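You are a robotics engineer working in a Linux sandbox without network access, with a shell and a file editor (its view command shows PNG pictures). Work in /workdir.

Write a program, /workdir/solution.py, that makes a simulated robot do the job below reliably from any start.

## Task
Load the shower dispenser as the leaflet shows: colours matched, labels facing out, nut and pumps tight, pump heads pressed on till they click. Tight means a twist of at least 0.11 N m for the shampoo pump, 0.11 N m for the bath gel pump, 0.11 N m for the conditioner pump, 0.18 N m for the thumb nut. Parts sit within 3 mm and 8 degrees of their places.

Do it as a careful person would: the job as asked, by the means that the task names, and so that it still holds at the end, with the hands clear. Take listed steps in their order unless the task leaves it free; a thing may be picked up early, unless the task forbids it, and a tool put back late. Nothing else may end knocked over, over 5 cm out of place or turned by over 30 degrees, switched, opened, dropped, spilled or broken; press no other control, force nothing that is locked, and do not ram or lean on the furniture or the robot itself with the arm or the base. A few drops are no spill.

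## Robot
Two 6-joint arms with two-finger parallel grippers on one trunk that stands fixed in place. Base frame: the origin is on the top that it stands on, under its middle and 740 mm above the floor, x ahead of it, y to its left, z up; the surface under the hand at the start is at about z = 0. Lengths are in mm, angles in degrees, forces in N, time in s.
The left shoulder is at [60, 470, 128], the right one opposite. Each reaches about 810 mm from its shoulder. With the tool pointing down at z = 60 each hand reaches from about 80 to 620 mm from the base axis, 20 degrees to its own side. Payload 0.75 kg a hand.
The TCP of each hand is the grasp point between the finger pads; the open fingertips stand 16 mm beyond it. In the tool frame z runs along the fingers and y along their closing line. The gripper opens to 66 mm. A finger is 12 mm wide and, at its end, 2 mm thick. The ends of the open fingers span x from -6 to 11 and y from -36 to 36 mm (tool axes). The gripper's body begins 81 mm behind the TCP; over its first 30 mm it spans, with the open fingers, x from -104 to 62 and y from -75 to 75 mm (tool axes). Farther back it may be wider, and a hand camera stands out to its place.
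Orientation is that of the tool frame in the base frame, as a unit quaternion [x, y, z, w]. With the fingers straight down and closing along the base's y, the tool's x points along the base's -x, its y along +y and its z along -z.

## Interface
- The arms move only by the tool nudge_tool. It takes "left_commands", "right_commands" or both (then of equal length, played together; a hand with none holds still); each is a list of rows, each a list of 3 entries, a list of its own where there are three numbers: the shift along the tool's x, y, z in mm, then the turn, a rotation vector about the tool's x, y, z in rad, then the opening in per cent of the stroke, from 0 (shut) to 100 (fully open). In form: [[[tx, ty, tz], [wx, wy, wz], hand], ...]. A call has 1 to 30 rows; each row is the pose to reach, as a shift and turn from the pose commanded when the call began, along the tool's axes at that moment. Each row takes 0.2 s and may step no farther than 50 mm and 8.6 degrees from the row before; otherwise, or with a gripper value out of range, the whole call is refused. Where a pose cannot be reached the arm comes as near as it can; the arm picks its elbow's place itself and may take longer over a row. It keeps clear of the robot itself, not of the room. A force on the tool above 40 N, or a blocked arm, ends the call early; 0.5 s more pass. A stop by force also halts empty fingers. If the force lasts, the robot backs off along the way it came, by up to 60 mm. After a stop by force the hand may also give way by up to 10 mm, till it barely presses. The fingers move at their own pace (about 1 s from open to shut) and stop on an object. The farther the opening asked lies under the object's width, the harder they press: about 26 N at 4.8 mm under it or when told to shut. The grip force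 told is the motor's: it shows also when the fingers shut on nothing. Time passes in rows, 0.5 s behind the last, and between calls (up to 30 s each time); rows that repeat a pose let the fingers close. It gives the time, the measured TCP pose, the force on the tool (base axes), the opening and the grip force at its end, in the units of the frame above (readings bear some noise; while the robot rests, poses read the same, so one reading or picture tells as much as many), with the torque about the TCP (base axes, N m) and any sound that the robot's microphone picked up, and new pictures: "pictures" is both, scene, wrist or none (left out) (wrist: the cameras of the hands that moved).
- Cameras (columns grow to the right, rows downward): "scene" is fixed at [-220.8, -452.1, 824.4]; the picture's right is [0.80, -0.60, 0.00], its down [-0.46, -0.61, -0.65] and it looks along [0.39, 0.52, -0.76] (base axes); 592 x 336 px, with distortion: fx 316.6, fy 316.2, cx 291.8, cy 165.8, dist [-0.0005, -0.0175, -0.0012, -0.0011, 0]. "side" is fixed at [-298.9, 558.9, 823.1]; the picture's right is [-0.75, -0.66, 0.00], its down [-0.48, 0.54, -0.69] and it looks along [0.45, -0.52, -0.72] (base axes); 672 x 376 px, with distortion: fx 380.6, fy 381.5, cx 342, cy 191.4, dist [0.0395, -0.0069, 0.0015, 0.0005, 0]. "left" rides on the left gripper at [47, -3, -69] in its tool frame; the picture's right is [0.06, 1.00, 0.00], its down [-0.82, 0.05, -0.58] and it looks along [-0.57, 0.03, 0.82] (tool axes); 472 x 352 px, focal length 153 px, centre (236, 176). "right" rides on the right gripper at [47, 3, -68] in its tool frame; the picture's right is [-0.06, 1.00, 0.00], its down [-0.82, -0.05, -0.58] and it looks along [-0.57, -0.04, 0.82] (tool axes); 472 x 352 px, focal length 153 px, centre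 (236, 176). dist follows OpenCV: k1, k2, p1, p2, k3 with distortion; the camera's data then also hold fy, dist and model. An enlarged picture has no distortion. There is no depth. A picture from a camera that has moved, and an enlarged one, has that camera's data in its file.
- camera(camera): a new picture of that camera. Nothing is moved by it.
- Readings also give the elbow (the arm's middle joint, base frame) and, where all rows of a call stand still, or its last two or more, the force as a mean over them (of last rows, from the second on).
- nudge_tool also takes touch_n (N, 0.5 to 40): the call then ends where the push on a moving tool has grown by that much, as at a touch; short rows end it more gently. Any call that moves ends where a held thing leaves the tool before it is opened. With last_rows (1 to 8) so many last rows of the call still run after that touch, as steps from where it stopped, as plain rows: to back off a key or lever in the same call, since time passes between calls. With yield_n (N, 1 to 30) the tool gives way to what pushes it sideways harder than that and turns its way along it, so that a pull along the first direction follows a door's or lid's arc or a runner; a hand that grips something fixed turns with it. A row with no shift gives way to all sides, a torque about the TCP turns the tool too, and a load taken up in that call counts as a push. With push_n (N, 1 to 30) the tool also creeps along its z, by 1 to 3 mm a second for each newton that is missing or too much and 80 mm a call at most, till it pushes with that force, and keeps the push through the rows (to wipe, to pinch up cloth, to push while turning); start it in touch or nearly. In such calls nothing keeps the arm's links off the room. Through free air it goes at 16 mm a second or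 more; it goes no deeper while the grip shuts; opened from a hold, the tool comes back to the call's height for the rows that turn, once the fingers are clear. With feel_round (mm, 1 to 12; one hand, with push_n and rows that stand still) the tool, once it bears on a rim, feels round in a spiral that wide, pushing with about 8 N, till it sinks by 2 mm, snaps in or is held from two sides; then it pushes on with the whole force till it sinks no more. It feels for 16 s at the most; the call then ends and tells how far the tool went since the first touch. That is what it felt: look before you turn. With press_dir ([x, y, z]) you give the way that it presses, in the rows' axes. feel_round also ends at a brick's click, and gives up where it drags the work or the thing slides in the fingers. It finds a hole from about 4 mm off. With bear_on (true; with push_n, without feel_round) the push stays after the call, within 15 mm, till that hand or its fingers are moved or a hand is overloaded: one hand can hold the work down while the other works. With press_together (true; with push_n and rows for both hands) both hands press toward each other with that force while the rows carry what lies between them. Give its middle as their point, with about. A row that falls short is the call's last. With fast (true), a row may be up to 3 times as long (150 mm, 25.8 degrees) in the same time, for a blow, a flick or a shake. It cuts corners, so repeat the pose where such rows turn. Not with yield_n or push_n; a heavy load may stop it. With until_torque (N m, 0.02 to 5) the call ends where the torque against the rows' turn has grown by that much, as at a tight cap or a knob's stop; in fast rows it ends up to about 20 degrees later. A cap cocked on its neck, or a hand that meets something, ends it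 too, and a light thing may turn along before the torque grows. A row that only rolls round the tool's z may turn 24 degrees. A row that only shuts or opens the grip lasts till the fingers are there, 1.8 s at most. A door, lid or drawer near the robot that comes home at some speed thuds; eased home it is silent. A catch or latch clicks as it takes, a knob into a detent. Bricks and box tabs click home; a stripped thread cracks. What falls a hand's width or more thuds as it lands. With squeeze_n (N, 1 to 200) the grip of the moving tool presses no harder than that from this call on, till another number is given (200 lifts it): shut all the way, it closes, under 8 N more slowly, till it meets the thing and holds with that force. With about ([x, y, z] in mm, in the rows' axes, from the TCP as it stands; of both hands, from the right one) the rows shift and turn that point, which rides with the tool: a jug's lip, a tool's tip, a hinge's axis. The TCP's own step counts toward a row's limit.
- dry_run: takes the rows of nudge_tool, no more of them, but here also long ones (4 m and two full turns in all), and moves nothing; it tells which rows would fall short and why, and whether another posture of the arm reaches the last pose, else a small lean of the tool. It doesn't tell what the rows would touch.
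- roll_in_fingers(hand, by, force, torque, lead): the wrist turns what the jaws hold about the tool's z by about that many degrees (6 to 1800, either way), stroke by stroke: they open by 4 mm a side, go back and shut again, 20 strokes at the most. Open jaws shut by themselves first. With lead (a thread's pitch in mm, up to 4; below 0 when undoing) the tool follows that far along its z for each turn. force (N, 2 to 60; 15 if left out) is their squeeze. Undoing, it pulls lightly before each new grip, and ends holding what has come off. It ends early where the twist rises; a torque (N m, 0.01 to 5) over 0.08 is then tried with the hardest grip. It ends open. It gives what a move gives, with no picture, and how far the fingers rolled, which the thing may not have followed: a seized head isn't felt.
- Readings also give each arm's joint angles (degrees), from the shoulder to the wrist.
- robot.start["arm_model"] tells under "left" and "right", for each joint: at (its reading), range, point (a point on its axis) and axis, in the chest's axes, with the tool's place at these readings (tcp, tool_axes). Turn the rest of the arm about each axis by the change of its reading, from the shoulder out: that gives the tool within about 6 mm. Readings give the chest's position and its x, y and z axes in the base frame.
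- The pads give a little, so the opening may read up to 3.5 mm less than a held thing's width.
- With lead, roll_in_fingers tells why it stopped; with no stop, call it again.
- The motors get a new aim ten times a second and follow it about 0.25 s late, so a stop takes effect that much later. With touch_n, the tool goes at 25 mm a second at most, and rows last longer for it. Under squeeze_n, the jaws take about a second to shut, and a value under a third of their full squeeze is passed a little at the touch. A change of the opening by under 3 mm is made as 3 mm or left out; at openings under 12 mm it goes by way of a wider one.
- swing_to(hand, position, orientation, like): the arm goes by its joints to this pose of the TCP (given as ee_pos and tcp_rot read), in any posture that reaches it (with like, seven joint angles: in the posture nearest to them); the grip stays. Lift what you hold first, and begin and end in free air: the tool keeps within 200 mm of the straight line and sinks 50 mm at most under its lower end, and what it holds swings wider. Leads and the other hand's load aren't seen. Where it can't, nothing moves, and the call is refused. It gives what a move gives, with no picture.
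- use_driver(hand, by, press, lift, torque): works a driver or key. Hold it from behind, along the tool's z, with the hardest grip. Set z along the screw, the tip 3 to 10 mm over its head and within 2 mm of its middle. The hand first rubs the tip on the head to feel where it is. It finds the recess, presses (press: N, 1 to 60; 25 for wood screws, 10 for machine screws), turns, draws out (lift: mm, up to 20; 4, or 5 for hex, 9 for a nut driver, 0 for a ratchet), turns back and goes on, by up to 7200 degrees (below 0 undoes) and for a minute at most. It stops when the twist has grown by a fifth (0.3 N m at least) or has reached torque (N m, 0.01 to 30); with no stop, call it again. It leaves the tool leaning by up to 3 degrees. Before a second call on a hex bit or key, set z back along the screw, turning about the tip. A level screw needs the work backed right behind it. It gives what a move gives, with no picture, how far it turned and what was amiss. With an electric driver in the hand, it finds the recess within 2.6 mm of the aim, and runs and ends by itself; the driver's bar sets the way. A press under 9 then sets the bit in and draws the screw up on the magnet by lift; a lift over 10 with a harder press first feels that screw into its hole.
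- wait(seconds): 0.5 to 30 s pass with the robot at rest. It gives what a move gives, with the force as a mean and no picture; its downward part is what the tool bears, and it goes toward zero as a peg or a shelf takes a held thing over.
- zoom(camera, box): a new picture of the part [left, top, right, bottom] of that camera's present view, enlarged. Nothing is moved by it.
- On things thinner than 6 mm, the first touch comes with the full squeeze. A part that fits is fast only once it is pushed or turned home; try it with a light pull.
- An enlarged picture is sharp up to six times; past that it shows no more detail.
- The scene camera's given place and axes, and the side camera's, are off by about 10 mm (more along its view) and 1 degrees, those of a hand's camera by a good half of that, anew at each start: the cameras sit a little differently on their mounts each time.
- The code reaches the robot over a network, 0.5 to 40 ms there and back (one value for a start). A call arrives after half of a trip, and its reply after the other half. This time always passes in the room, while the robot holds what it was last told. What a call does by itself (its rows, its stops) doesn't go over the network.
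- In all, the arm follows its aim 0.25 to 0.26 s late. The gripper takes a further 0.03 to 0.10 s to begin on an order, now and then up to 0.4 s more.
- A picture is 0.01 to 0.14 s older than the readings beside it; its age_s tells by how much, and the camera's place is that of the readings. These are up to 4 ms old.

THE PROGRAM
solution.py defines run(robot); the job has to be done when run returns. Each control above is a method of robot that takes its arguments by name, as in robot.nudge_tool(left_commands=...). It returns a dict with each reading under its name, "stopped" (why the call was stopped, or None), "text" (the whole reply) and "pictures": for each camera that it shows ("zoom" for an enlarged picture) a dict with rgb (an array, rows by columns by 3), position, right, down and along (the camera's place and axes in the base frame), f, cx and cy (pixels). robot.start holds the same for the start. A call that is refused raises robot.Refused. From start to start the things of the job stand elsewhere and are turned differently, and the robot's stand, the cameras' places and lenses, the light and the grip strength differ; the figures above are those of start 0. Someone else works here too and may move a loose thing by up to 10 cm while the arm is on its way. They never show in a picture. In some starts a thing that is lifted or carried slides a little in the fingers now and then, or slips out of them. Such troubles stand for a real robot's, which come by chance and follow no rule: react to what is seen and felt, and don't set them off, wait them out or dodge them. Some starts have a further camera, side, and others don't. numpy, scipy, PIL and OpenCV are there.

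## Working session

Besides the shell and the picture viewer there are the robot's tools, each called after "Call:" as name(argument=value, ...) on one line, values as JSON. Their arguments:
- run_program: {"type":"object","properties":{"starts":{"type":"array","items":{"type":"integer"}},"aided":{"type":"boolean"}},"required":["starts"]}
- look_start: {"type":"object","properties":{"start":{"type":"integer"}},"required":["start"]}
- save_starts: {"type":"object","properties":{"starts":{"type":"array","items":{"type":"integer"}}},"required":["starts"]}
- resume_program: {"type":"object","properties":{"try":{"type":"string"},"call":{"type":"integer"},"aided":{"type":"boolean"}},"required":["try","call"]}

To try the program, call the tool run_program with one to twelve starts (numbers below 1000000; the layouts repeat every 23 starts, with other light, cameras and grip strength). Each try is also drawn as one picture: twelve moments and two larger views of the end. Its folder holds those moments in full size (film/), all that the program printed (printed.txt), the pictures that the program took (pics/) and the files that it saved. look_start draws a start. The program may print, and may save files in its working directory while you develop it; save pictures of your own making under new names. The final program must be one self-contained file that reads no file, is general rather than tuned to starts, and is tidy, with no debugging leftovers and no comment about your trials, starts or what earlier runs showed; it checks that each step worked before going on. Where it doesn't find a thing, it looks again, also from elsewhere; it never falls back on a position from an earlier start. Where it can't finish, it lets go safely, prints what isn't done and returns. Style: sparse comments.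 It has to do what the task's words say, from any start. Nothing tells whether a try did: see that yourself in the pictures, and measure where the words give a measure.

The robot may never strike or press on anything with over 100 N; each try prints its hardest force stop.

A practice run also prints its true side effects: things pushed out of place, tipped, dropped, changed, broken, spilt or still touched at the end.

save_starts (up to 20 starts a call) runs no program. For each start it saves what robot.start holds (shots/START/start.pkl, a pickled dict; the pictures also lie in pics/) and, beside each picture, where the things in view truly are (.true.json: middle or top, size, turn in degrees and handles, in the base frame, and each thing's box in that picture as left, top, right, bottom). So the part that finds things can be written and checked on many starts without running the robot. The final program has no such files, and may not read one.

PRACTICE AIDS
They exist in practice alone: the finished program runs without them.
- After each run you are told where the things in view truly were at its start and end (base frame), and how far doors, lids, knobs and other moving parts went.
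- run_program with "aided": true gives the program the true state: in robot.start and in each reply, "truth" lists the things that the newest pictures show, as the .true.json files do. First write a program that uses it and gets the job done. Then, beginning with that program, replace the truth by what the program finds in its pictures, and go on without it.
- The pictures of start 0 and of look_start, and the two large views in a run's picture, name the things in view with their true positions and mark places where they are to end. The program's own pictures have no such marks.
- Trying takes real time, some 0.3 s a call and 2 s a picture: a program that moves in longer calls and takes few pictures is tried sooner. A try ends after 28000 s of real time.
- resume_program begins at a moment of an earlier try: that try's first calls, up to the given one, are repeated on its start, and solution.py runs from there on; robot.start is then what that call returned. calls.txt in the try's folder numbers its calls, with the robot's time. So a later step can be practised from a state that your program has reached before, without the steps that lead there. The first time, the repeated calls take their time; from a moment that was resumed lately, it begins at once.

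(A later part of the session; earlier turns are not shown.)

```bash
cd /workdir; cat src/geo.py src/vis.py src/shapes.py
```

```text
import functools
import itertools
from types import SimpleNamespace

import cv2
import numpy as np
from scipy.spatial import ConvexHull, cKDTree
from scipy.spatial.transform import Rotation

rad, deg, norm = np.radians, np.degrees, np.linalg.norm


# ---------------------------------------------------------------- geometry

def rot(v):
    return cv2.Rodrigues(np.asarray(v, float))[0]


def rotvec(R):
    return Rotation.from_matrix(R).as_rotvec()


def rx(a):
    return rot([a, 0, 0])


def ry(a):
    return rot([0, a, 0])


def rz(a):
    return rot([0, 0, a])


def pose(p=(0, 0, 0), R=None):
    T = np.eye(4)
    T[:3, 3] = p
    if R is not None:
        T[:3, :3] = R
    return T


def inv(T):
    return pose(-T[:3, :3].T @ T[:3, 3], T[:3, :3].T)


def apply(T, P):
    return np.asarray(P, float) @ T[:3, :3].T + T[:3, 3]


def shifted(T, d):
    return pose(T[:3, 3] + d, T[:3, :3])


def motion(x, pivot):
    """Shift x[:3] and turn x[3:] about the pivot, as a transform."""
    R = rot(x[3:])
    return pose(pivot + x[:3] - R @ pivot, R)


def gap(A, B):
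    """Shift and turn that take pose B to pose A."""
    return np.r_[A[:3, 3] - B[:3, 3], rotvec(A[:3, :3] @ B[:3, :3].T)]


def skew(v):
    return np.array([[0, -v[2], v[1]], [v[2], 0, -v[0]], [-v[1], v[0], 0]])


def lever(d):
    """Refers a small shift and turn to a point that lies d farther on."""
    A = np.eye(6)
    A[:3, 3:] = -skew(d)
    return A


def spread(xy, z, tilt, turn):
    return np.diag(np.square([xy, xy, z, rad(tilt), rad(tilt), rad(turn)]))


def heading(T):
    return np.arctan2(T[1, 0], T[0, 0])


def lean(T):
    return deg(np.arccos(np.clip(T[2, 2], -1, 1)))


def wrap(a):
    return (a + np.pi) % (2 * np.pi) - np.pi


def ramp(x, lo, hi):
    return np.clip((x - lo) / (hi - lo), 0, 1)
from geo import *


# ---------------------------------------------------------------- shapes

class Solid:
    """Convex piece. It hides what is behind it; with rim, its outline is an edge."""

    def __init__(self, points, rim=True):
        self.points, self.rim = np.asarray(points, float), rim
        self.planes = np.unique(ConvexHull(self.points).equations.round(4), axis=0)
        self.mid = (self.points.min(0) + self.points.max(0)) / 2
        self.radius = norm(self.points - self.mid, axis=1).max()

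    def crossed(self, eye, P, grow):
        """Where the rays from the eye (0) to the points (1) enter it; inf if they miss."""
        out = np.full(len(P), np.inf)
        d = P - eye
        near = norm(np.cross(d, self.mid - eye), axis=1) < (self.radius + grow + 1) * norm(d, axis=1)
        if near.any():
            rate = d[near] @ self.planes[:, :3].T
            t = (grow - self.planes[:, :3] @ eye - self.planes[:, 3]) / np.where(abs(rate) < 1e-9, 1e-9, rate)
            enter, leave = np.where(rate < -1e-9, t, 0).max(1), np.where(rate >= -1e-9, t, np.inf).min(1)
            out[near] = np.where(enter < leave, enter, np.inf)
        return out


class Shape:
    """Convex pieces and sharp edges; an edge is (from, to, normal of each face, outline only). A plate may have holes."""

    def __init__(self, solids, edges=(), holes=()):
        self.solids, self.holes = solids, holes
        self.edges = np.array([np.hstack(e) for e in edges]).reshape(-1, 13)
        self.points = np.vstack([s.points for s in solids])

    def distance(self, P, within=30):
        """At most the distance of each point from the shape; below zero inside it."""
        out = np.full(len(P), np.inf)
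        for s in self.solids:
            d = norm(P - s.mid, axis=1) - s.radius
            near = d < within
            d[near] = np.maximum(d[near], (P[near] @ s.planes[:, :3].T + s.planes[:, 3]).max(1))
            out = np.minimum(out, d)
        return out

    def cloud(self, count, near=-np.inf, far=0.0):
        """Scattered points at a distance between near and far."""
        pad = np.array([far, far, 0])
        P = np.random.default_rng(0).uniform(self.points.min(0) - pad, self.points.max(0) + pad, (20 * count, 3))
        d = self.distance(P)
        return P[(d > near) & (d < far)][:count]


def ring(r, z, at=(0, 0), n=32):
    a = np.arange(n) * 2 * np.pi / n
    r = r * (1 + np.pi ** 2 / 3 / n ** 2)
    return np.c_[at[0] + r * np.cos(a), at[1] + r * np.sin(a), np.full(n, z)]


def oblong(x0, x1, y0, y1, z, r=0.0):
    a = np.linspace(0, np.pi / 2, 4 if r else 1)
    corners = [(x1 - r, y1 - r), (x0 + r, y1 - r), (x0 + r, y0 + r), (x1 - r, y0 + r)]
    return np.array([(x + r * np.cos(b), y + r * np.sin(b), z)
                     for k, (x, y) in enumerate(corners) for b in a + k * np.pi / 2])


def turned(profile, at=(0, 0), rim=True):
    return Solid(np.vstack([ring(r, z, at) for r, z in profile]), rim)


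def block(x0, x1, y0, y1, z0, z1, r=0.0, rim=True):
    return Solid(np.vstack([oblong(x0, x1, y0, y1, z, r) for z in (z0, z1)]), rim)


def border(loop, first=(0, 1), second=(1, 0), outline=False):
    """Edges of a level loop (anticlockwise); each face's normal is given as (outward, up)."""
    edges = []
    for a, b in zip(loop, np.roll(loop, -1, 0)):
        out = np.cross(b - a, [0, 0, 1]) / norm(b - a)
        edges.append((a, b, *(n[0] * out + [0, 0, n[1]] for n in (first, second)), outline))
    return edges


class Thing:
    def __init__(self, shape, T, tint=None):
        self.shape, self.T, self.tint = shape, T, tint

    def at(self, T):
        return Thing(self.shape, T, self.tint)

    def corners(self):
        return apply(self.T, self.shape.points)

    def hides(self, eye, P, grow):
        Ti = inv(self.T)
        eye, P = apply(Ti, eye), apply(Ti, P)
        hidden = np.min([s.crossed(eye, P, grow) for s in self.shape.solids], 0) < 1
        for at, r in self.shape.holes:
            t = np.minimum((np.unique(self.shape.points[:, 2])[:, None] - eye[2]) / np.minimum(P[:, 2] - eye[2], -1e-3), 1)
            hidden &= (norm(eye[:2] + t[..., None] * (P - eye)[:, :2] - at, axis=2) > r - grow).any(0)
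        return hidden

    def distance(self, P):
        return self.shape.distance(apply(inv(self.T), P)).min()


# ---------------------------------------------------------------- pictures

def table_colour(images):
    """Log red/green, green/blue and brightness of the commonest light colour."""
    c = np.log(np.concatenate([cv2.blur(np.float32(im), (3, 3))[:150:2, ::2].reshape(-1, 3) for im in images]) + 4)
    c = np.c_[c[:, 0] - c[:, 1], c[:, 1] - c[:, 2], c.max(1)]
    c = c[c[:, 2] > np.percentile(c[:, 2], 45)]
    usual = np.median(c, 0)
    return np.median(c[norm(c[:, :2] - usual[:2], axis=1) < 0.08], 0)


def edge_field(rgb, blur):
    """Edge directions as doubled angles, so that dark-to-light and light-to-dark add up."""
    grey = np.log(cv2.GaussianBlur(rgb.mean(2), (0, 0), 0.7) + 25)
    g = cv2.Sobel(grey, cv2.CV_32F, 1, 0) + 1j * cv2.Sobel(grey, cv2.CV_32F, 0, 1)
    g = g * g / (abs(g) ** 2 + 0.1)
    return cv2.GaussianBlur(np.float32(np.dstack([g.real, g.imag])), (0, 0), blur)


class Picture:
    def __init__(self, data, table=(0.07, 0.19, 4.9)):
        self.rgb = np.asarray(data['rgb'], np.float32)
        self.h, self.w = self.rgb.shape[:2]
        self.f, self.centre = data['f'], np.array([data['cx'], data['cy']]) - 0.5
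        self.T = pose(data['position'], Rotation.from_matrix(np.c_[data['right'], data['down'], data['along']]).as_matrix())
        self.table, self.masks = table, {}

    @property
    def eye(self):
        return self.T[:3, 3]

    def project(self, P):
        c = apply(inv(self.T), P)
        return self.centre + self.f * c[..., :2] / np.maximum(c[..., 2:], 1)

    def ray(self, uv):
        uv = (np.asarray(uv, float) - self.centre) / self.f
        return np.concatenate([uv, np.ones_like(uv[..., :1])], -1) @ self.T[:3, :3].T

    def on_level(self, uv, z):
        d = self.ray(uv)
        return self.eye + d * (z - self.eye[2]) / np.minimum(d[..., 2:], -1e-3)

    def inside(self, uv, margin=2):
        return (uv >= margin).all(-1) & (uv[..., 0] < self.w - 1 - margin) & (uv[..., 1] < self.h - 1 - margin)

    def sample(self, image, uv):
        uv = np.asarray(uv, np.float32)
        return cv2.remap(image, uv[..., 0], uv[..., 1], cv2.INTER_LINEAR, borderMode=cv2.BORDER_REPLICATE)

    def chroma(self):
        """Log red/green, green/blue and brightness, each against the table's."""
        if 'chroma' not in self.masks:
            c = np.log(cv2.GaussianBlur(self.rgb, (0, 0), 0.8) + 4)
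            self.masks['chroma'] = (c[..., 0] - c[..., 1] - float(self.table[0]), c[..., 1] - c[..., 2] - float(self.table[1]),
                                    c.max(2) - float(self.table[2]))
        return self.masks['chroma']

    def mask(self, tint):
        if tint not in self.masks:
            a, b, light = self.chroma()
            redder = a - 0.28 * np.minimum(b, 1)
            self.masks[tint] = np.float32({
                'green': lambda: ramp(0.35 * b - a, 0.06, 0.3) * ramp(-a, 0, 0.06) * ramp(b, -0.05, 0.1),
                'orange': lambda: ramp(a + 0.35 * b, 0.1, 0.6) * ramp(b, 0, 0.12) * ramp(redder, 0, 0.08),
                'pink': lambda: ramp(a, 0.08, 0.3) * ramp(0.3 * a - b, 0, 0.1),
                'brass': lambda: ramp(b, 0.15, 0.55) * ramp(a, -0.05, 0) * ramp(-redder, -0.09, -0.02),
                'wood': lambda: ramp(a, 0.06, 0.15) * ramp(b, 0.05, 0.15) * ramp(-b, -0.6, -0.4),
                'black': lambda: 0.45 * ramp(-light, 0.3, 1.6) * ramp(-b, -0.6, -0.4) + 0.55 * ramp(-np.hypot(a, b + 0.15), -0.5, -0.3)
                * np.maximum(ramp(-b, 0.04, 0.13) * ramp(-a, -0.12, -0.05) * ramp(-light, 0, 0.4), ramp(-light, 1, 1.4)),
            }[tint]())
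        return self.masks[tint]


# ---------------------------------------------------------------- fitting shapes to pictures

def outline(thing, pic, others=(), step=4.0):
    """Visible edge points of a thing, their normals in the picture, and which border on the background."""
    shape, eye = thing.shape, apply(inv(thing.T), pic.eye)
    e = shape.edges
    first, second = (((eye - e[:, :3]) * e[:, k:k + 3]).sum(1) > 0 for k in (6, 9))
    keep = np.where(e[:, 12] > 0, first != second, first | second)
    A, B, outer = [e[keep, :3]], [e[keep, 3:6]], [e[keep, 12] > 0]
    away = [e[keep, 6:9] + e[keep, 9:12]]
    for s in shape.solids:
        P = apply(thing.T, s.points)
        if s.rim and ((P - pic.eye) @ pic.T[:3, 2]).min() > 5:
            loop = s.points[cv2.convexHull(np.float32(pic.project(P)), returnPoints=False)[:, 0]]
            A, B = A + [loop], B + [np.roll(loop, -1, 0)]
            outer, away = outer + [np.ones(len(loop), bool)], away + [(loop + B[-1]) / 2 - s.mid]
    A, B, outer, away = (np.concatenate(x) for x in (A, B, outer, away))
    a, b = pic.project(apply(thing.T, A)), pic.project(apply(thing.T, B))
    length = np.minimum(norm(b - a, axis=1), 900)
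    ends = np.cumsum(length)
    if not len(ends) or ends[-1] < 2 * step:
        return np.zeros((0, 3)), np.zeros((0, 2)), np.zeros(0, bool)
    along = np.arange(step / 2, ends[-1], step)
    i = np.searchsorted(ends, along)
    Q = B[i] + (A[i] - B[i]) * ((ends[i] - along) / length[i])[:, None]
    P = apply(thing.T, Q)
    uv = pic.project(P)
    normal = (b - a)[i][:, ::-1] * [1, -1] / norm((b - a)[i], axis=1)[:, None]
    side = (pic.project(apply(thing.T, Q + 0.01 * away[i])) - uv) * normal
    normal *= np.where(side.sum(1) < 0, -1, 1)[:, None]
    ok = pic.inside(uv, 4) & ((P - pic.eye) @ pic.T[:3, 2] > 10)
    P, Q, normal, outer = P[ok], Q[ok], normal[ok], outer[i][ok]
    ok = np.ones(len(P), bool)
    if len(P) and not shape.holes:
        enter = np.min([s.crossed(eye, Q, -0.3) for s in shape.solids], 0)
        ok, outer = enter > 1, outer & np.isinf(enter)
    for other in others:
        if ok.any():
            ok[ok] = ~other.hides(pic.eye, P[ok], 0.7)
    return P[ok], normal[ok], outer[ok]


def pixel_rates(pic, P, pivot):
    """Change of each point's pixel with a shift and turn about the pivot: n x 2 x 6."""
    c = apply(inv(pic.T), P)
    R = pic.T[:3, :3].T
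    G = pic.f / c[:, 2, None, None] * (R[None, :2] - (c[:, :2] / c[:, 2:])[:, :, None] * R[None, 2:])
    return np.concatenate([G, np.cross((P - pivot)[:, None], G)], 2)


def edge_peaks(pic, uv, normal, outer, tint, reach):
    """The likeliest edges across each point: their offsets and weights, n x 4."""
    s = np.arange(-reach - 1, reach + 1.01, 0.5)
    line = uv[:, None] + s[None, :, None] * normal[:, None]
    along = normal[:, None, ::-1] * [1, -1]
    c = sum(pic.sample(pic.rgb, line + k * along) for k in (-1.3, 0, 1.3)) / 3
    c = cv2.GaussianBlur(c, (7, 1), 1.0)
    g = norm(c[:, 2:] - c[:, :-2], axis=2)
    lo, mid, hi = g[:, :-2], g[:, 1:-1], g[:, 2:]
    s = s[2:-2]
    contrast = mid / (30 + c[:, 2:-2].mean(2))
    weight = ramp(contrast, 0.025, 0.16) * (mid > lo) * (mid >= hi)
    if tint:
        within, beyond = (pic.sample(pic.mask(tint), line[:, 2:-2] + k * normal[:, None]) for k in (-2.5, 2.5))
        ends = 2 * ramp(within - beyond, 0.05, 0.45) * (1 - 0.7 * ramp(beyond, 0.45, 0.85))
        weight = weight * (0.03 + np.where(outer[:, None], ends, 0.6 * np.maximum(within, beyond)))
    offset = s + 0.25 * (hi - lo) / np.maximum(2 * mid - lo - hi, 1e-3)
    best = np.argsort(-weight * np.exp(-0.5 * (s / reach) ** 2), 1)[:, :4]
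    return np.take_along_axis(offset, best, 1), np.take_along_axis(weight, best, 1)


class Fit:
    """move: correction of the things; cov: its covariance at the pivot; share: part of the edges found."""

    def __init__(self, x, pivot, cov, info, share, count):
        self.x, self.pivot, self.cov, self.info, self.share, self.count = x, pivot, cov, info, share, count
        self.move = motion(x, pivot)


def rough_fit(things, pics, cov, pivot, others=(), tries=300):
    """Search the whole spread for the move that best lays the outlines round their colour."""
    rng = np.random.default_rng(0)
    x, scatter = np.zeros(6), np.linalg.cholesky(cov)
    prior, best = np.linalg.inv(cov), 0.0
    for stage in range(4):
        trials = x + np.vstack([np.zeros(6), rng.normal(size=(tries, 6)) @ scatter.T])
        R = Rotation.from_rotvec(trials[:, 3:]).as_matrix()
        score, count = np.zeros(len(trials)), 0
        D = motion(x, pivot)
        for pic in pics:
            for thing in things:
                P, normal, outer = outline(thing.at(D @ thing.T), pic, others, 5.0)
                keep = np.flatnonzero(outer | (thing.tint is None))
                keep = keep[::1 + len(keep) // 160]
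                if len(keep) < 5:
                    continue
                P, normal = apply(inv(D), P[keep]), normal[keep]
                uv = pic.project((P - pivot) @ R.transpose(0, 2, 1) + pivot + trials[:, None, :3])
                blur = float(np.clip(0.3 * norm(uv.std(0), axis=1).mean(), 1.2, 0.25 * norm(uv[0].std(0)) + 1.2))
                if thing.tint:
                    m = cv2.GaussianBlur(pic.mask(thing.tint), (0, 0), blur)
                    score += (pic.sample(m, uv - 1.5 * blur * normal) - pic.sample(m, uv + 1.5 * blur * normal)).sum(1)
                else:
                    doubled = np.c_[normal[:, 0] ** 2 - normal[:, 1] ** 2, 2 * normal.prod(1)]
                    score += 2 * (pic.sample(edge_field(pic.rgb, 0.5 * blur), uv) * doubled).sum((1, 2))
                count += len(keep)
        if not count:
            return np.zeros(6), 0.0
        score = score / count - 0.004 * ((trials @ prior) * trials).sum(1)
        elite = trials[np.argsort(-score)[:12]]
        x, best = elite[:3].mean(0) if stage else elite[0], score.max()
        scatter = np.linalg.cholesky(0.8 * np.cov(elite.T) + 0.12 * scatter @ scatter.T)
    return x, best


def fit(things, pics, cov, pivot=None, others=(), rough=False, width=None):
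    """Move a rigid group of things so that its edges lie on those in the pictures."""
    pivot = things[0].T[:3, 3].copy() if pivot is None else np.asarray(pivot, float)
    x = rough_fit(things, pics, cov, pivot, others)[0] if rough else np.zeros(6)
    prior = np.linalg.inv(cov)
    info, share, count = np.zeros((6, 6)), 0.0, 0
    for stage in range(3):
        D = motion(x, pivot)
        group = [t.at(D @ t.T) for t in things]
        rows = []
        for pic in pics:
            for t in group:
                P, normal, outer = outline(t, pic, [o for o in group if o is not t] + list(others))
                if len(P):
                    J = np.einsum('nk,nkj->nj', normal, pixel_rates(pic, P, pivot + x[:3]))
                    if width is None:
                        width = 3.0 if rough else float(np.clip(np.sqrt(((J @ cov) * J).sum(1)).mean(), 1.5, 12))
                    rows.append((J, *edge_peaks(pic, pic.project(P), normal, outer, t.tint, int(2.5 * width) + 2)))
        if not rows:
            return Fit(np.zeros(6), pivot, cov, np.zeros((6, 6)), 0.0, 0)
        J, offset, weight = (np.concatenate(v) for v in zip(*rows))
        count, dx = len(J), np.zeros(6)
        last = max(1.0, 0.45 * width) if stage < 2 else 0.8
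        for sigma in np.geomspace(width, last, 8):
            miss = offset - (J @ dx)[:, None]
            w = weight * np.exp(-0.5 * (miss / sigma) ** 2)
            w = w / (w.sum(1, keepdims=True) + 0.08) / (1 + count / 150)
            info = (J.T * w.sum(1)) @ J
            dx += np.linalg.solve(info + prior, J.T @ (w * miss).sum(1) - prior @ (x + dx))
        share = float((((abs(offset - (J @ dx)[:, None]) < 1.5) * weight).max(1) > 0.1).mean())
        x = np.r_[x[:3] + dx[:3], rotvec(rot(dx[3:]) @ rot(x[3:]))]
        width = max(1.3, last)
    return Fit(x, pivot, np.linalg.inv(info + prior), info, share, count)


def refit(things, pics, near, wide, pivot, others):
    """Fit things that are most likely near their given pose, but may have moved."""
    close, far = fit(things, pics, near, pivot, others), fit(things, pics, wide, pivot, others, True)
    return far if far.share > close.share + 0.06 else close
from vis import *


# ---------------------------------------------------------------- the parts

PITCH, FLOOR, RIM, SHOULDER, NECK, STUD_X, STUD_TOP, RACK_TOP = 60.0, 8.0, 34.8, 105.5, 126.0, 52.0, 129.0, 112.3


def hole(r, z, at=(0, 0), outline=False):
    return border(ring(r, z, at, 24), (0, 1), (-1, 0), outline)


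def base_shape():
    """Origin under the middle pocket; the post stands at +x."""
    wide, long, top, rim, bore, low = 28.0, 88.1, RIM, 23.7, 22.0, RIM - 2.5
    solids = [block(-33, 69.1, -109.7, 109.7, 2, 9, 1), turned([(8.9, 9), (8.9, 113.5)], (STUD_X, 0)),
              turned([(2.8, 113.5), (2.8, STUD_TOP - 0.6), (2.2, STUD_TOP)], (STUD_X, 0))]
    solids += [turned([(4, 9), (4, 10.3)], (x, y)) for x in (-24.8, 60) for y in (-100.3, 100.3)]
    walls = [(bore, wide, 3 - long, long - 3), (3 - wide, wide - 3, PITCH + bore, long), (-wide, wide, bore, PITCH - bore)]
    for s in 1, -1:
        for box, bevel in zip(walls, (rim - bore) * np.array([[1, 0, 0, 0], [0, 0, 1, 0], [0, 0, 1, -1]])):
            solids.append(Solid(np.vstack([oblong(*box, FLOOR), oblong(*box, low), oblong(*(box + bevel), top)]) * [s, s, 1], False))
    edges = border(ring(8.9, 113.5, (STUD_X, 0))) + border(ring(2.5, STUD_TOP, (STUD_X, 0), 12)) + border(oblong(-wide, wide, -long, long, top, 5))
    for y in -PITCH, 0, PITCH:
        edges += border(oblong(-rim, rim, y - rim, y + rim, top, 2), (0, 1), (-0.8, 0.6))
        edges += border(oblong(-bore, bore, y - bore, y + bore, low, 1.5), (-0.8, 0.6), (-1, 0))
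    return Shape(solids, edges)


def bottle_shape():
    """The label is on the -x face."""
    levels = [(0, 1), (1, 0), (101, 0), (103.7, 0.75), (105.7, 2.8), (106.5, 5.6)]
    body = Solid(np.vstack([oblong(i - 21, 21 - i, i - 21, 21 - i, z, max(4.2 - i, 0.5)) for z, i in levels]))
    label = [np.array([-21.05, y, z]) for y, z in ((-16.3, 38.7), (16.3, 38.7), (16.3, 92.3), (-16.3, 92.3))]
    return Shape([body, turned([(11.7, 106.5), (11.7, NECK - 0.7), (11.2, NECK)])],
                 hole(8.9, NECK) + [(a, b, [-1, 0, 0], [-1, 0, 0], False) for a, b in zip(label, label[1:] + label[:1])])


def yoke_shape():
    """Origin under the middle hole; the tab points to +x."""
    tab = np.array([[20, -20, 5], [64, -11.9, 5], [64, 11.9, 5], [20, 20, 5]])
    loop = np.vstack([oblong(-20, 20, -88, 88, 5, 7.8), tab])
    edges = border(loop, outline=True) + border(loop - [0, 0, 5], (0, -1), (1, 0), True)
    holes = [((0, y), 12.85) for y in (-PITCH, 0, PITCH)] + [((STUD_X, 0), 3.8)]
    for at, r in holes:
        edges += hole(r, 5, at, True) + border(ring(r, 0, at, 24), (0, -1), (-1, 0), True)
    return Shape([block(-20, 20, -88, 88, 0, 5, 7.8, False), Solid(np.vstack([tab, tab - [0, 0, 5]]), False)], edges, holes)


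def head_shape():
    """The spout points to -x."""
    spout = [(x, y, z) for x, i in ((-10, 0), (-33, 0), (-34.2, 1)) for y, z, _ in oblong(i - 3.9, 3.9 - i, 13 + i, 19.9 - i, 0, 1.5 - i)]
    return Shape([turned([(12.1, 12.4), (12.6, 12.9), (12.6, 19), (10.6, 21)]), turned([(9.5, 0), (9.5, 12.4)]), Solid(spout)],
                 border(ring(10.6, 21), (0, 1), (0.7, 0.7)))


def finger_shape(opening):
    """Both fingers, in the tool frame."""
    solids, edges = [], []
    for s in 1, -1:
        tip, knuckle, root = ([np.array([2.4 + x, s * (opening / 2 + y), z]) for x, y in ((a, near), (b, far), (-b, far), (-a, near))]
                              for a, b, near, far, z in ((5.06, 5.06, 0, 1.5, 16), (16, 11.2, 3.07, 14.6, -14), (27, 20, 3.07, 22, -42)))
        solids += [Solid(tip + knuckle, False), Solid(knuckle + root + [p - [0, 0, 28] for p in root], False)]
        inner, outer, front = [0, -s, 0], [0, s, 0.3], [1, 0, 0.3]
        edges += [(tip[1], knuckle[1], front, outer, True), (tip[0], tip[1], front, [0, 0, 1], True),
                  (tip[0], tip[3], inner, [0, 0, 1], True), (tip[3], knuckle[3], inner, [-1, 0, 0.3], True),
                  (tip[0], knuckle[0], inner, front, True)]
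    return Shape(solids, edges)


BASE, BOTTLE, YOKE, HEAD = base_shape(), bottle_shape(), yoke_shape(), head_shape()
NUT = Shape([turned([(12.7, 5.2), (13.1, 5.7), (13.1, 14.7), (12.9, 15)]), turned([(7, 0), (7, 5.2)])], hole(3.3, 15) + border(ring(12.9, 15)))
COLLAR = Shape([turned([(15.5, 0), (15.6, 16.4), (14.58, 17.6)])], border(ring(14.58, 17.6), (0, 1), (0.7, 0.7)))
STEM = Shape([turned([(4.06, 17.6), (4.06, 34.7), (3.03, 35.7)]), turned([(7.54, -18.3), (7.54, 0)]), turned([(2.47, -102.3), (2.47, -18.3)])],
             border(ring(3.03, 35.7, n=16), (0, 1), (0.7, 0.7)))
RACK = Shape([block(-21.4, 21.4, -89, 89, 96, RACK_TOP, 1), block(-26, 26, -104, 104, 0, 3, 1)]
             + [block(-19.6, 19.6, y - 3.6, y + 3.6, 3, 96) for y in (-85.5, 85.5)],
             border(oblong(-21.4, 21.4, -89, 89, RACK_TOP)) + border(oblong(-26, 26, -104, 104, 3)))
HAND_BODY = [block(-20, 20, -72, 72, -92, -70), block(-32, 22, -30, 30, -200, -92),
             block(-110, -30, -22, 22, -145, -95), block(40, 62, -8, 8, -86, -63)]
STAND = Shape([turned([(48, 0), (48, 25), (25, 60), (25, 110)]), Solid(np.vstack([ring(26, 90), ring(30, 600, (-177, 0))]))]
              + [turned(p, (60, y)) for y in (-470, 470) for p in ([(100, 0), (100, 8)], [(62, 0), (62, 165)])])
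BEHIND = Shape([Solid([(x, y, z) for x, z in ((150, 0), (285, 270), (500, 270), (500, 0)) for y in (-450, 450)])])


def skin(solids, step):
    """Points along the edges of convex pieces."""
    P = []
    for s in solids:
        for a, b in {tuple(sorted(e)) for f in ConvexHull(s.points).simplices for e in zip(f, np.roll(f, 1))}:
            P.append(np.linspace(s.points[a], s.points[b], 2 + int(norm(s.points[a] - s.points[b]) / step)))
    P = np.vstack(P)
    return P[np.unique((P / step * 2).round(), axis=0, return_index=True)[1]]


@functools.lru_cache
def hand_points(opening):
    fingers = finger_shape(opening).solids
    return np.vstack([skin(fingers[::2], 6), skin(fingers[1::2], 14), skin(HAND_BODY, 20)])
```

```bash
cd /workdir; cat src/arm.py src/calib.py src/find.py
```

```text
from shapes import *


# ---------------------------------------------------------------- arms

UPPER, FORE, HAND, STROKE = np.array([59.55, 0, 300]), 300.0, 199.8, 66.0
LOWEST, HIGHEST = rad([-171, -100, 28, -100, 12, -171]), rad([171, 66, 172, 100, 122, 171])
FRICTION = rad([0.11, 0.7, 0.48, 0.12, 0.14, 0.17])
GIVE = rad([0.5, 0.25, 0.27, 0.5, 0.47, 0.5]) / 1000
WRIST_STIFFNESS = 0.157  # N m per degree


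class Trouble(Exception):
    pass


def down(yaw, tilt=(0, 0)):
    """Fingers down; tilt is a turn about the tool's x and y."""
    return rz(yaw) @ ry(np.pi) @ rot([tilt[0], tilt[1], 0])


class Arm:
    """Joint readings plus their offsets are q; aim is what the motors were last told."""

    def __init__(self, robot, name):
        self.robot, self.name = robot, name
        self.side = 1 if name == 'left' else -1
        self.shoulder = np.array([60.0, 470.0 * self.side, 128.0])
        s = self.side
        self.mount = self.given_mount = pose([46.6, -3.0 * s, -68.6], Rotation.from_matrix(
            [[0.0597 * s, -0.8165, -0.5743], [0.9982, 0.0488 * s, 0.0345 * s], [0, -0.5752, 0.818]]).as_matrix())
        self.offset, self.grip, self.lost = np.zeros(6), 100.0, True
        self.held, self.hold, self.turn, self.drift, self.heard = None, pose(), pose(), pose(), ''
        self.table, self.lens = (0.07, 0.19, 4.9), Picture(robot.start['pictures'][name])
        self.read(robot.start)
        self.aim = self.motors.copy()

    def chain(self, q):
        s = -self.side
        R1 = rz(s * q[0])
        R2, R3 = R1 @ ry(q[1]), R1 @ ry(q[1] + q[2])
        R4 = R3 @ rz(s * q[3])
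        R6 = R4 @ ry(q[4]) @ rz(s * q[5])
        elbow = self.shoulder + R2 @ UPPER
        wrist = elbow + R3[:, 2] * FORE
        axes = np.array([[0, 0, s], R1[:, 1], R1[:, 1], s * R3[:, 2], R4[:, 1], s * R6[:, 2]])
        return pose(wrist + R6[:, 2] * HAND, R6), axes, np.array([self.shoulder] * 2 + [elbow] + [wrist] * 3)

    def fk(self, q):
        return self.chain(q)[0]

    def jacobian(self, q, point=(0, 0, 0)):
        T, axes, pivots = self.chain(q)
        return np.vstack([np.cross(axes, apply(T, point) - pivots).T, axes.T])

    def ik(self, T):
        s, w = -self.side, T[:3, 3] - T[:3, 2] * HAND - self.shoulder
        a, r, upper, kink = np.arctan2(w[1], w[0]), norm(w[:2]), norm(UPPER), np.arctan2(UPPER[0], UPPER[2])
        bend = np.arccos(np.clip((w @ w - upper ** 2 - FORE ** 2) / (2 * upper * FORE), -1, 1))
        q2 = np.arctan2(r, w[2]) - np.arctan2(FORE * np.sin(bend), upper + FORE * np.cos(bend)) - kink
        M = (rz(a) @ ry(q2 + bend + kink)).T @ T[:3, :3]
        return np.array([s * a, q2, bend + kink, s * np.arctan2(M[1, 2], M[0, 2]),
                         np.arccos(np.clip(M[2, 2], -1, 1)), s * np.arctan2(M[2, 1], -M[2, 0])])

    def slack(self, T):
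        """Degrees by which the joints stay within their working range at this pose."""
        q = self.ik(T)
        return deg(min((q - LOWEST).min(), (HIGHEST - q).min()))

    def sag(self, q):
        T, axes, pivots = self.chain(q)
        levers = np.cross(pivots[3] + 110 * T[:3, 2] - pivots, [0, 0, -1.0])
        return (levers * axes).sum(1) * rad([0, 1.95, 1.55, 3.0, 2.0, 0]) / 1000

    def read(self, reply):
        n = self.name
        q = rad(np.delete(reply[n + '_joint angles'], 2))
        miss = gap(pose(reply[n + '_ee_pos'], Rotation.from_quat(reply[n + '_tcp_rot']).as_matrix()), self.fk(q))
        J, w = self.jacobian(q), 1 / np.square([0.06] * 3 + [rad(0.05)] * 3)
        self.motors = q + np.linalg.solve((J.T * w) @ J + np.eye(6) / rad(0.04) ** 2, (J.T * w) @ miss)
        self.opening, self.squeeze, self.reply = reply[n + '_opening'], reply[n + '_gripper_force'], reply
        self.heard += str(reply.get('heard') or '')

    @property
    def q(self):
        return self.motors + self.offset

    @property
    def T(self):
        return self.fk(self.q)

    def strain(self):
        """How far each joint is held off its rest."""
        return self.motors - self.sag(self.motors) - self.aim

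    def rows(self, aims):
        start = inv(self.fk(self.aim))
        return {self.name + '_commands': [[D[:3, 3].round(3).tolist(), rotvec(D[:3, :3]).round(6).tolist(), self.grip]
                                          for D in (start @ self.fk(q) for q in aims)]}

    def send(self, aims, grip=None, **options):
        """Play motor aims, one a row. A stop leaves the true aim unknown."""
        self.grip = self.grip if grip is None else float(np.clip(grip, 0, 100))
        for k in range(0, len(aims), 30):
            self.read(self.robot.nudge_tool(**self.rows(aims[k:k + 30]), **options))
            self.aim = np.array(aims[k:k + 30][-1])
            if self.reply['stopped'] or 'out of reach' in self.reply['text']:
                self.lose_aim()
                return False
        return True

    def reaches(self, T):
        """Whether the robot, which keeps clear of its own body, lets the hand come down to this pose."""
        way = self.arc(self.raised(T, 260))
        way = way[::1 + len(way) // 28] + way[-1:] + [self.ik(shifted(T, [0, 0, -5]))]
        return 'no clear posture' not in self.robot.dry_run(**self.rows([q - self.offset - self.sag(q) for q in way]))['text']

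    def must(self, went):
        if not went:
            raise Trouble(f"the {self.name} arm was stopped: {self.reply['stopped'] or 'out of reach'}")

    def set_opening(self, opening):
        return self.send([self.aim], 100 * opening / STROKE)

    def lose_aim(self):
        self.aim, self.lost = self.motors - self.sag(self.motors), True

    def confirm_aim(self):
        """In free air: give the motors their aim as an absolute pose, since the rows only add up."""
        T = self.fk(self.aim)
        try:
            self.read(self.robot.swing_to(hand=self.name, position=T[:3, 3].round(2).tolist(), like=np.insert(deg(self.aim), 2, 0).tolist(),
                                          orientation=Rotation.from_matrix(T[:3, :3]).as_quat().round(6).tolist()))
            self.lost = False
        except self.robot.Refused:
            self.lost = True

    def reset_aim(self):
        if self.lost:
            self.lose_aim()
            self.confirm_aim()

    def rows_to(self, start, aim, step):
        A, B = self.fk(start), self.fk(aim)
        n = max(1, int(np.ceil(norm(B[:3, 3] - A[:3, 3]) / step)), int(np.ceil(deg(norm(rotvec(A[:3, :3].T @ B[:3, :3]))) / 8.2)))
        return [start + (aim - start) * (k + 1) / n for k in range(n)]

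    def follow(self, path, step=40.0, grip=None, **options):
        """Go through joint postures that lie close together, leading each joint by its friction."""
        aims, last, lead = [self.aim], self.q, -self.strain()
        for q in path:
            lead = np.clip(lead + 2 * (q - last), -FRICTION, FRICTION)
            aims += self.rows_to(aims[-1], q - self.offset - self.sag(q) + lead, step + 8)
            last = q
        return self.send(aims[1:], grip, **options)

    def line(self, goal, step=40.0, start=None):
        """Postures along the straight way to a pose."""
        A = self.T if start is None else start
        d = gap(goal, A)
        n = max(1, int(np.ceil(norm(d[:3]) / step)), int(np.ceil(deg(norm(d[3:])) / 7)))
        return [self.ik(pose(A[:3, 3] + d[:3] * k / n, rot(d[3:] * k / n) @ A[:3, :3])) for k in range(1, n + 1)]

    def move(self, goal, step=40.0, grip=None, **options):
        return self.follow(self.line(goal, step), step, grip, **options)

    def polar(self, T):
        """Bearing, radius and height of the wrist, then the tool's yaw against that bearing and its tilt."""
        w = T[:3, 3] - T[:3, 2] * HAND - self.shoulder
        bearing = np.arctan2(w[1], w[0])
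        x, y, z, s = Rotation.from_matrix(down(bearing).T @ T[:3, :3]).as_quat(canonical=True)
        yaw = -2 * np.arctan2(z, s)
        return np.array([bearing, norm(w[:2]), w[2], yaw, *rotvec(down(bearing + yaw).T @ T[:3, :3])[:2]])

    def unpolar(self, v):
        R = down(v[0] + v[3], v[4:])
        return pose(self.shoulder + rz(v[0]) @ [v[1], 0, v[2]] + R[:, 2] * HAND, R)

    def arc(self, goal, start=None, step=42.0):
        """Postures along a sweep round the shoulder."""
        a, b = self.polar(self.T if start is None else start), self.polar(goal)
        T = [self.unpolar(v) for v in np.linspace(a, b, 7)]
        d = np.array([gap(A, B) for A, B in zip(T, T[1:])])
        n = max(1, int(np.ceil(6 * max(norm(d[:, :3], axis=1).max() / step, deg(norm(d[:, 3:], axis=1).max()) / 7.5))))
        return [self.ik(self.unpolar(v)) for v in np.linspace(a, b, n + 1)[1:]]

    def bearing(self, p):
        return np.arctan2(p[1] - self.shoulder[1], p[0] - self.shoulder[0])

    def raised(self, T, z):
        """The pose lifted to at least that height, and drawn in as far as it must be to reach it."""
        T = shifted(T, [0, 0, max(0, z - T[2, 3])])
        for _ in range(30):
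            if self.ik(T)[2] > LOWEST[2]:
                break
            T = shifted(T, rz(self.bearing(T[:3, 3])) @ [-8, 0, 0])
        return T

    def lean_on(self, q, force, point=(0, 0, 0)):
        """The motors' aim that pushes with this force (base axes) at posture q."""
        torque = self.jacobian(q, point)[:3].T @ force
        return q - self.offset - self.sag(q) + GIVE * torque + FRICTION * np.tanh(torque / 300)

    def rest_at(self, T):
        """Aim the motors, without any lead, at the place and axis of this pose; the last joint stays."""
        q = self.ik(T)
        return self.send(self.rows_to(self.aim, np.r_[(q - self.offset - self.sag(q))[:5], self.aim[5]], 10))

    def roll(self, angle, step=22.0, **options):
        """Turn the last joint alone to this angle; clockwise from above counts up."""
        aim = np.r_[self.aim[:5], -self.side * rad(angle)]
        return self.send(np.linspace(self.aim, aim, 2 + int(deg(abs(aim - self.aim)[5]) / step))[1:], **options)

    @property
    def rolled(self):
        return -self.side * deg(self.motors[5])

    @property
    def twist(self):
        return self.side * deg(self.strain()[5]) * WRIST_STIFFNESS

    def miss(self, goal, point=(0, 0, 0)):
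        return gap(goal @ pose(point), self.T @ pose(point))

    def correct(self, goal, point=(0, 0, 0), scale=(0.3, 0.8, 0.7), rows=1):
        """One fine step; scale is the error that counts sideways, in height and in angle."""
        J, e = self.jacobian(self.q, point), self.miss(goal, point)
        w = 1 / np.square([scale[0], scale[0], scale[1]] + [rad(scale[2])] * 3)
        strain, best = self.strain(), None
        for use in np.ndindex(2, 2, 2, 2, 2, 2):
            k = np.flatnonzero(use)
            dq = np.zeros(6)
            dq[k] = np.linalg.solve((J[:, k].T * w) @ J[:, k] + 1e-6 * np.eye(len(k)), (J[:, k].T * w) @ e)
            scatter = rad(0.07) + 0.12 * np.maximum(FRICTION + np.sign(dq) * strain, 0)
            cost = w @ (e - J @ dq) ** 2 + w @ (J[:, k] ** 2 @ scatter[k] ** 2)
            if best is None or cost < best[0]:
                best = cost, dq
        dq = self.want = best[1]
        lead = np.where(dq == 0, np.clip(-strain, -0.6 * FRICTION, 0.6 * FRICTION),
                        np.sign(dq) * np.clip(-strain * np.sign(dq), 0.9 * FRICTION, 2.2 * FRICTION))
        aim = self.motors + dq - self.sag(self.motors + dq) + lead
        return self.send([self.aim + (aim - self.aim) * (k + 1) / rows for k in range(rows)])

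    def settle(self, goal, point=(0, 0, 0), side=0.6, height=1.0, angle=1.2, tries=8):
        for _ in range(tries):
            e = self.miss(goal, point)
            if norm(e[:2]) < side and abs(e[2]) < height and deg(norm(e[3:])) < angle:
                return True
            if not self.correct(goal, point, (side, height, angle), 1 + int(norm(e[:3]) / 15 + deg(norm(e[3:])) / 5)):
                break
        return False

    def snap(self, P=None, pad=6):
        """A picture of this hand's camera, enlarged round the points if there are any."""
        if P is None:
            return self.picture(self.robot.camera(camera=self.name)['pictures'][self.name])
        self.lens.T, size = self.T @ self.mount, np.array([self.lens.w, self.lens.h])
        uv = np.clip(self.lens.project(P), 0, size)
        half = np.clip((np.ptp(uv, axis=0) / 2 + pad) / size, 1 / 12, 0.5).max() * size
        middle = np.clip((uv.min(0) + uv.max(0)) / 2, half, size - half)
        box = np.clip([middle - half, middle + half], 0, size).ravel().round(2).tolist()
        return self.picture(self.robot.zoom(camera=self.name, box=box)['pictures']['zoom'])

    def picture(self, data):
        pic = Picture(data, self.table)
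        pic.arm, pic.motors, pic.opening = self, self.ik(pic.T @ inv(self.given_mount)), self.opening
        return self.place_picture(pic)

    def place_picture(self, pic):
        """Set the camera's place by the corrected joints and mount."""
        pic.tool = self.fk(pic.motors + self.offset)
        pic.T, pic.fingers = pic.tool @ self.mount, Thing(finger_shape(pic.opening), pic.tool, 'black')
        return pic
from arm import *


# ---------------------------------------------------------------- calibration

class Calibration:
    """Joint offsets and camera mounts of both arms, and the base's place, from views of base and fingers."""

    def __init__(self, arms):
        self.arms, self.views, self.x = arms, [], np.zeros(27)
        self.prior = np.diag(np.square(np.r_[np.tile(np.r_[rad([2.0] * 6), 4, 4, 6, rad([0.7] * 3)], 2), 500, 500, 3]))
        self.cov = self.prior

    @property
    def base(self):
        return pose([*self.x[24:26], 0], rz(self.x[26]))

    def rates(self, pic, pivot, joints=True, base=False):
        """How a point that is fixed in the picture moves with each unknown."""
        H, k = np.zeros((6, 27)), 12 * self.arms.index(pic.arm)
        if joints:
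            H[:, k:k + 6] = pic.arm.jacobian(pic.motors + pic.arm.offset, apply(inv(pic.tool), pivot))
        H[:, k + 6:k + 12] = lever(pivot - pic.eye) @ np.kron(np.eye(2), pic.T[:3, :3])
        if base:
            H[:, 24:] = -lever(pivot - self.base[:3, 3])[:, [0, 1, 5]]
        return H

    def play(self, H):
        return H[:, np.r_[0:6, 12:18]] @ H[:, np.r_[0:6, 12:18]].T * rad(0.1) ** 2 + spread(0.25, 0.25, 0.08, 0.08)

    def doubt(self, pic, pivot, **options):
        """Covariance of where a known thing appears to be in this picture."""
        H = self.rates(pic, pivot, **options)
        return H @ self.cov @ H.T + self.play(H)

    def add(self, pic, T, found, fingers=False):
        T = found.move @ T
        self.views.append((pic, inv(pic.T) @ T, apply(inv(T), found.pivot + found.x[:3]), found.info, fingers))
        for _ in range(3):
            A = np.linalg.inv(self.prior)
            b = -A @ np.r_[self.x[:24], 0, 0, 0]
            for pic, seen, point, info, fingers in self.views:
                pic.arm.place_picture(pic)
                seen, known = pic.T @ seen @ pose(point), (pic.tool if fingers else self.base) @ pose(point)
                H, miss = self.rates(pic, seen[:3, 3], not fingers, not fingers), gap(seen, known)
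                W = np.linalg.solve(np.eye(6) + info @ self.play(H), info)
                W = W / (1 + miss @ W @ miss / 30) if _ else W
                A, b = A + H.T @ W @ H, b - H.T @ W @ miss
            self.cov = np.linalg.inv(A)
            self.x += self.cov @ b
            for arm, x in zip(self.arms, self.x[:24].reshape(2, 12)):
                arm.offset, arm.mount = x[:6].copy(), arm.given_mount @ pose(x[6:9], rot(x[9:]))
        for view in self.views:
            view[0].arm.place_picture(view[0])

    def see_fingers(self, pic):
        pivot = apply(pic.tool, [0, 0, 12])
        found = fit([pic.fingers], [pic], self.doubt(pic, pivot, joints=False), pivot, rough=True)
        if found.share > 0.6:
            self.add(pic, pic.tool, found, True)
        return found.share > 0.6

    def see_base(self, pic, others=(), least=0.6):
        pivot = apply(self.base, [15, 0, 25])
        cov = 2 * self.doubt(pic, pivot, base=True)
        found = fit([Thing(BASE, self.base)], [pic], cov, pivot, [pic.fingers, *others], rough=np.trace(cov[:3, :3]) > 25)
        good = found.share > least and found.count > 150
        if good:
            self.add(pic, self.base, found)
        return good

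    def find_base(self, pic):
        found, T = search_base(pic)
        good = found.share > 0.82 and found.count > 150
        if good:
            if not any(not view[4] for view in self.views):
                self.x[24:] = *(found.move @ T)[:2, 3], heading(found.move @ T)
            self.add(pic, T, found)
        return good


def search_base(pic):
    """Match the pockets' rims over the whole picture; gives the best fit and the pose that it started from."""
    grid = np.stack(np.meshgrid(np.arange(-120, 440, 2.0), np.arange(-360, 360, 2.0), RIM), -1)[:, :, 0]
    uv = pic.project(grid)
    field = edge_field(pic.sample(pic.rgb, uv), 1.2) * np.float32(pic.inside(uv))[..., None]
    rims = np.array([e[:6] for e in BASE.edges if abs(e[2] - RIM) < 1]).reshape(-1, 2, 3)[..., :2]
    scores = []
    for yaw in rad(np.arange(0, 180, 4)):
        for scale in 0.46, 0.5, 0.54:
            template = np.zeros((111, 111, 2), np.float32)
            for a, b in rims @ rz(yaw)[:2, :2].T * scale + 55:
                turn = 2 * np.arctan2(*(b - a)[::-1])
                cv2.line(template, a.round().astype(int), b.round().astype(int), (-np.cos(turn), -np.sin(turn)))
            _, score, _, (u, v) = cv2.minMaxLoc(cv2.matchTemplate(field, template, cv2.TM_CCORR))
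            scores.append((score / norm(template, axis=2).sum(), yaw, scale, grid[v + 55, u + 55]))
    _, yaw, scale, p = max(scores, key=lambda s: s[0])
    p, fits = pic.eye + (p - pic.eye) * 0.5 / scale, []
    for flip in 0, np.pi:
        T, A = pose(p - [0, 0, RIM], rz(yaw + flip)), lever(p - pic.eye)
        cov = spread(2, 2, 3, 2) + np.pad(np.outer(p - pic.eye, p - pic.eye) * 0.03 ** 2, (0, 3))
        fits.append((fit([Thing(BASE, T)], [pic], cov, p, [pic.fingers], rough=True), T))
    return max(fits, key=lambda f: f[0].share)
from calib import *


# ---------------------------------------------------------------- finding things

def contrast(thing, pic, others=()):
    """How well the thing's colour fills its outline and ends there."""
    P, normal, outer = outline(thing, pic, [pic.fingers, *others], 1.5)
    if outer.sum() < 8:
        return None
    uv, normal, m = pic.project(P[outer])[None], normal[outer], pic.mask(thing.tint)
    reach = max(1.5, 0.14 * norm(uv[0].std(0)))
    return float((pic.sample(m, uv - reach * normal) - pic.sample(m, uv + reach * normal)).mean())


def in_view(pic, P, others=()):
    ok = pic.inside(pic.project(P), 5)
    for other in [pic.fingers, *others]:
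        if ok.any():
            ok[ok] = ~other.hides(pic.eye, P[ok], 2)
    return ok


def candidates(thing, rest, pics, others):
    """Poses, resting so, that put the thing on a patch of its colour in most pictures."""
    P = apply(rest, thing.shape.cloud(70))
    core, size = P.mean(0), np.sqrt(2 * P.var(0).sum())
    spots = []
    for pic in pics:
        _, _, stats, middles = cv2.connectedComponentsWithStats(np.uint8(pic.mask(thing.tint) > 0.42))
        p = pic.on_level(middles[1:], core[2])
        area = stats[1:, 4] / (pic.f * size / np.maximum((p - pic.eye) @ pic.T[:3, 2], 1)) ** 2
        p = p[(area > 0.2) & (area < 6) & (norm(p - pic.eye, axis=1) < 650) & (stats[1:, 4] > 5)]
        spots += list(p[in_view(pic, p, others)])
    if not spots:
        return
    spots, count = np.array(spots), len(P)
    P = np.vstack([P, apply(rest, thing.shape.cloud(50, 12, 24))])
    turns = np.array([rz(a) for a in rad(np.arange(0, 360, 15))])
    Q = spots[:, None, None] + ((P - core) @ turns.transpose(0, 2, 1))[None]
    cover, seen = np.zeros(Q.shape[:2]), np.full(len(spots), 0.7)
    for pic in pics:
        weight = in_view(pic, spots, others) * (350 / np.maximum(norm(spots - pic.eye, axis=1), 350)) ** 3
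        m = pic.sample(pic.mask(thing.tint), pic.project(Q).reshape(len(spots), -1, 2)).reshape(Q.shape[:3])
        cover, seen = cover + weight[:, None] * (m[..., :count].mean(2) - 0.8 * m[..., count:].mean(2)), seen + weight
    cover /= seen[:, None]
    for _ in range(4):
        i, k = np.unravel_index(cover.argmax(), cover.shape)
        if cover[i, k] > 0.08:
            yield pose(spots[i] - turns[k] @ core, turns[k]) @ rest, spots[i], size
        cover[norm(spots - spots[i], axis=1) < size] = 0


def detect(thing, rests, pics, others=(), allowed=lambda T: True):
    """The likeliest pose of a thing among its ways of resting, and a score for it (0 to 1)."""
    best = None, 0.0
    for T, spot, size in (c for rest in rests for c in candidates(thing, rest, pics, others)):
        near = sorted((p for p in pics if in_view(p, spot[None], others)[0]), key=lambda p: norm(p.eye - spot))[:4]
        x, _ = rough_fit([thing.at(T)], near, spread(3 + size / 6, 2, 0.3, 14), spot, others, 200)
        T = motion(x, spot) @ T
        scores = [c for c in (contrast(thing.at(T), p, others) for p in near) if c is not None]
        score = sum(scores) / (len(scores) + 0.5)
        if score > best[1] and allowed(T):
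            best = T, score
    return best
```

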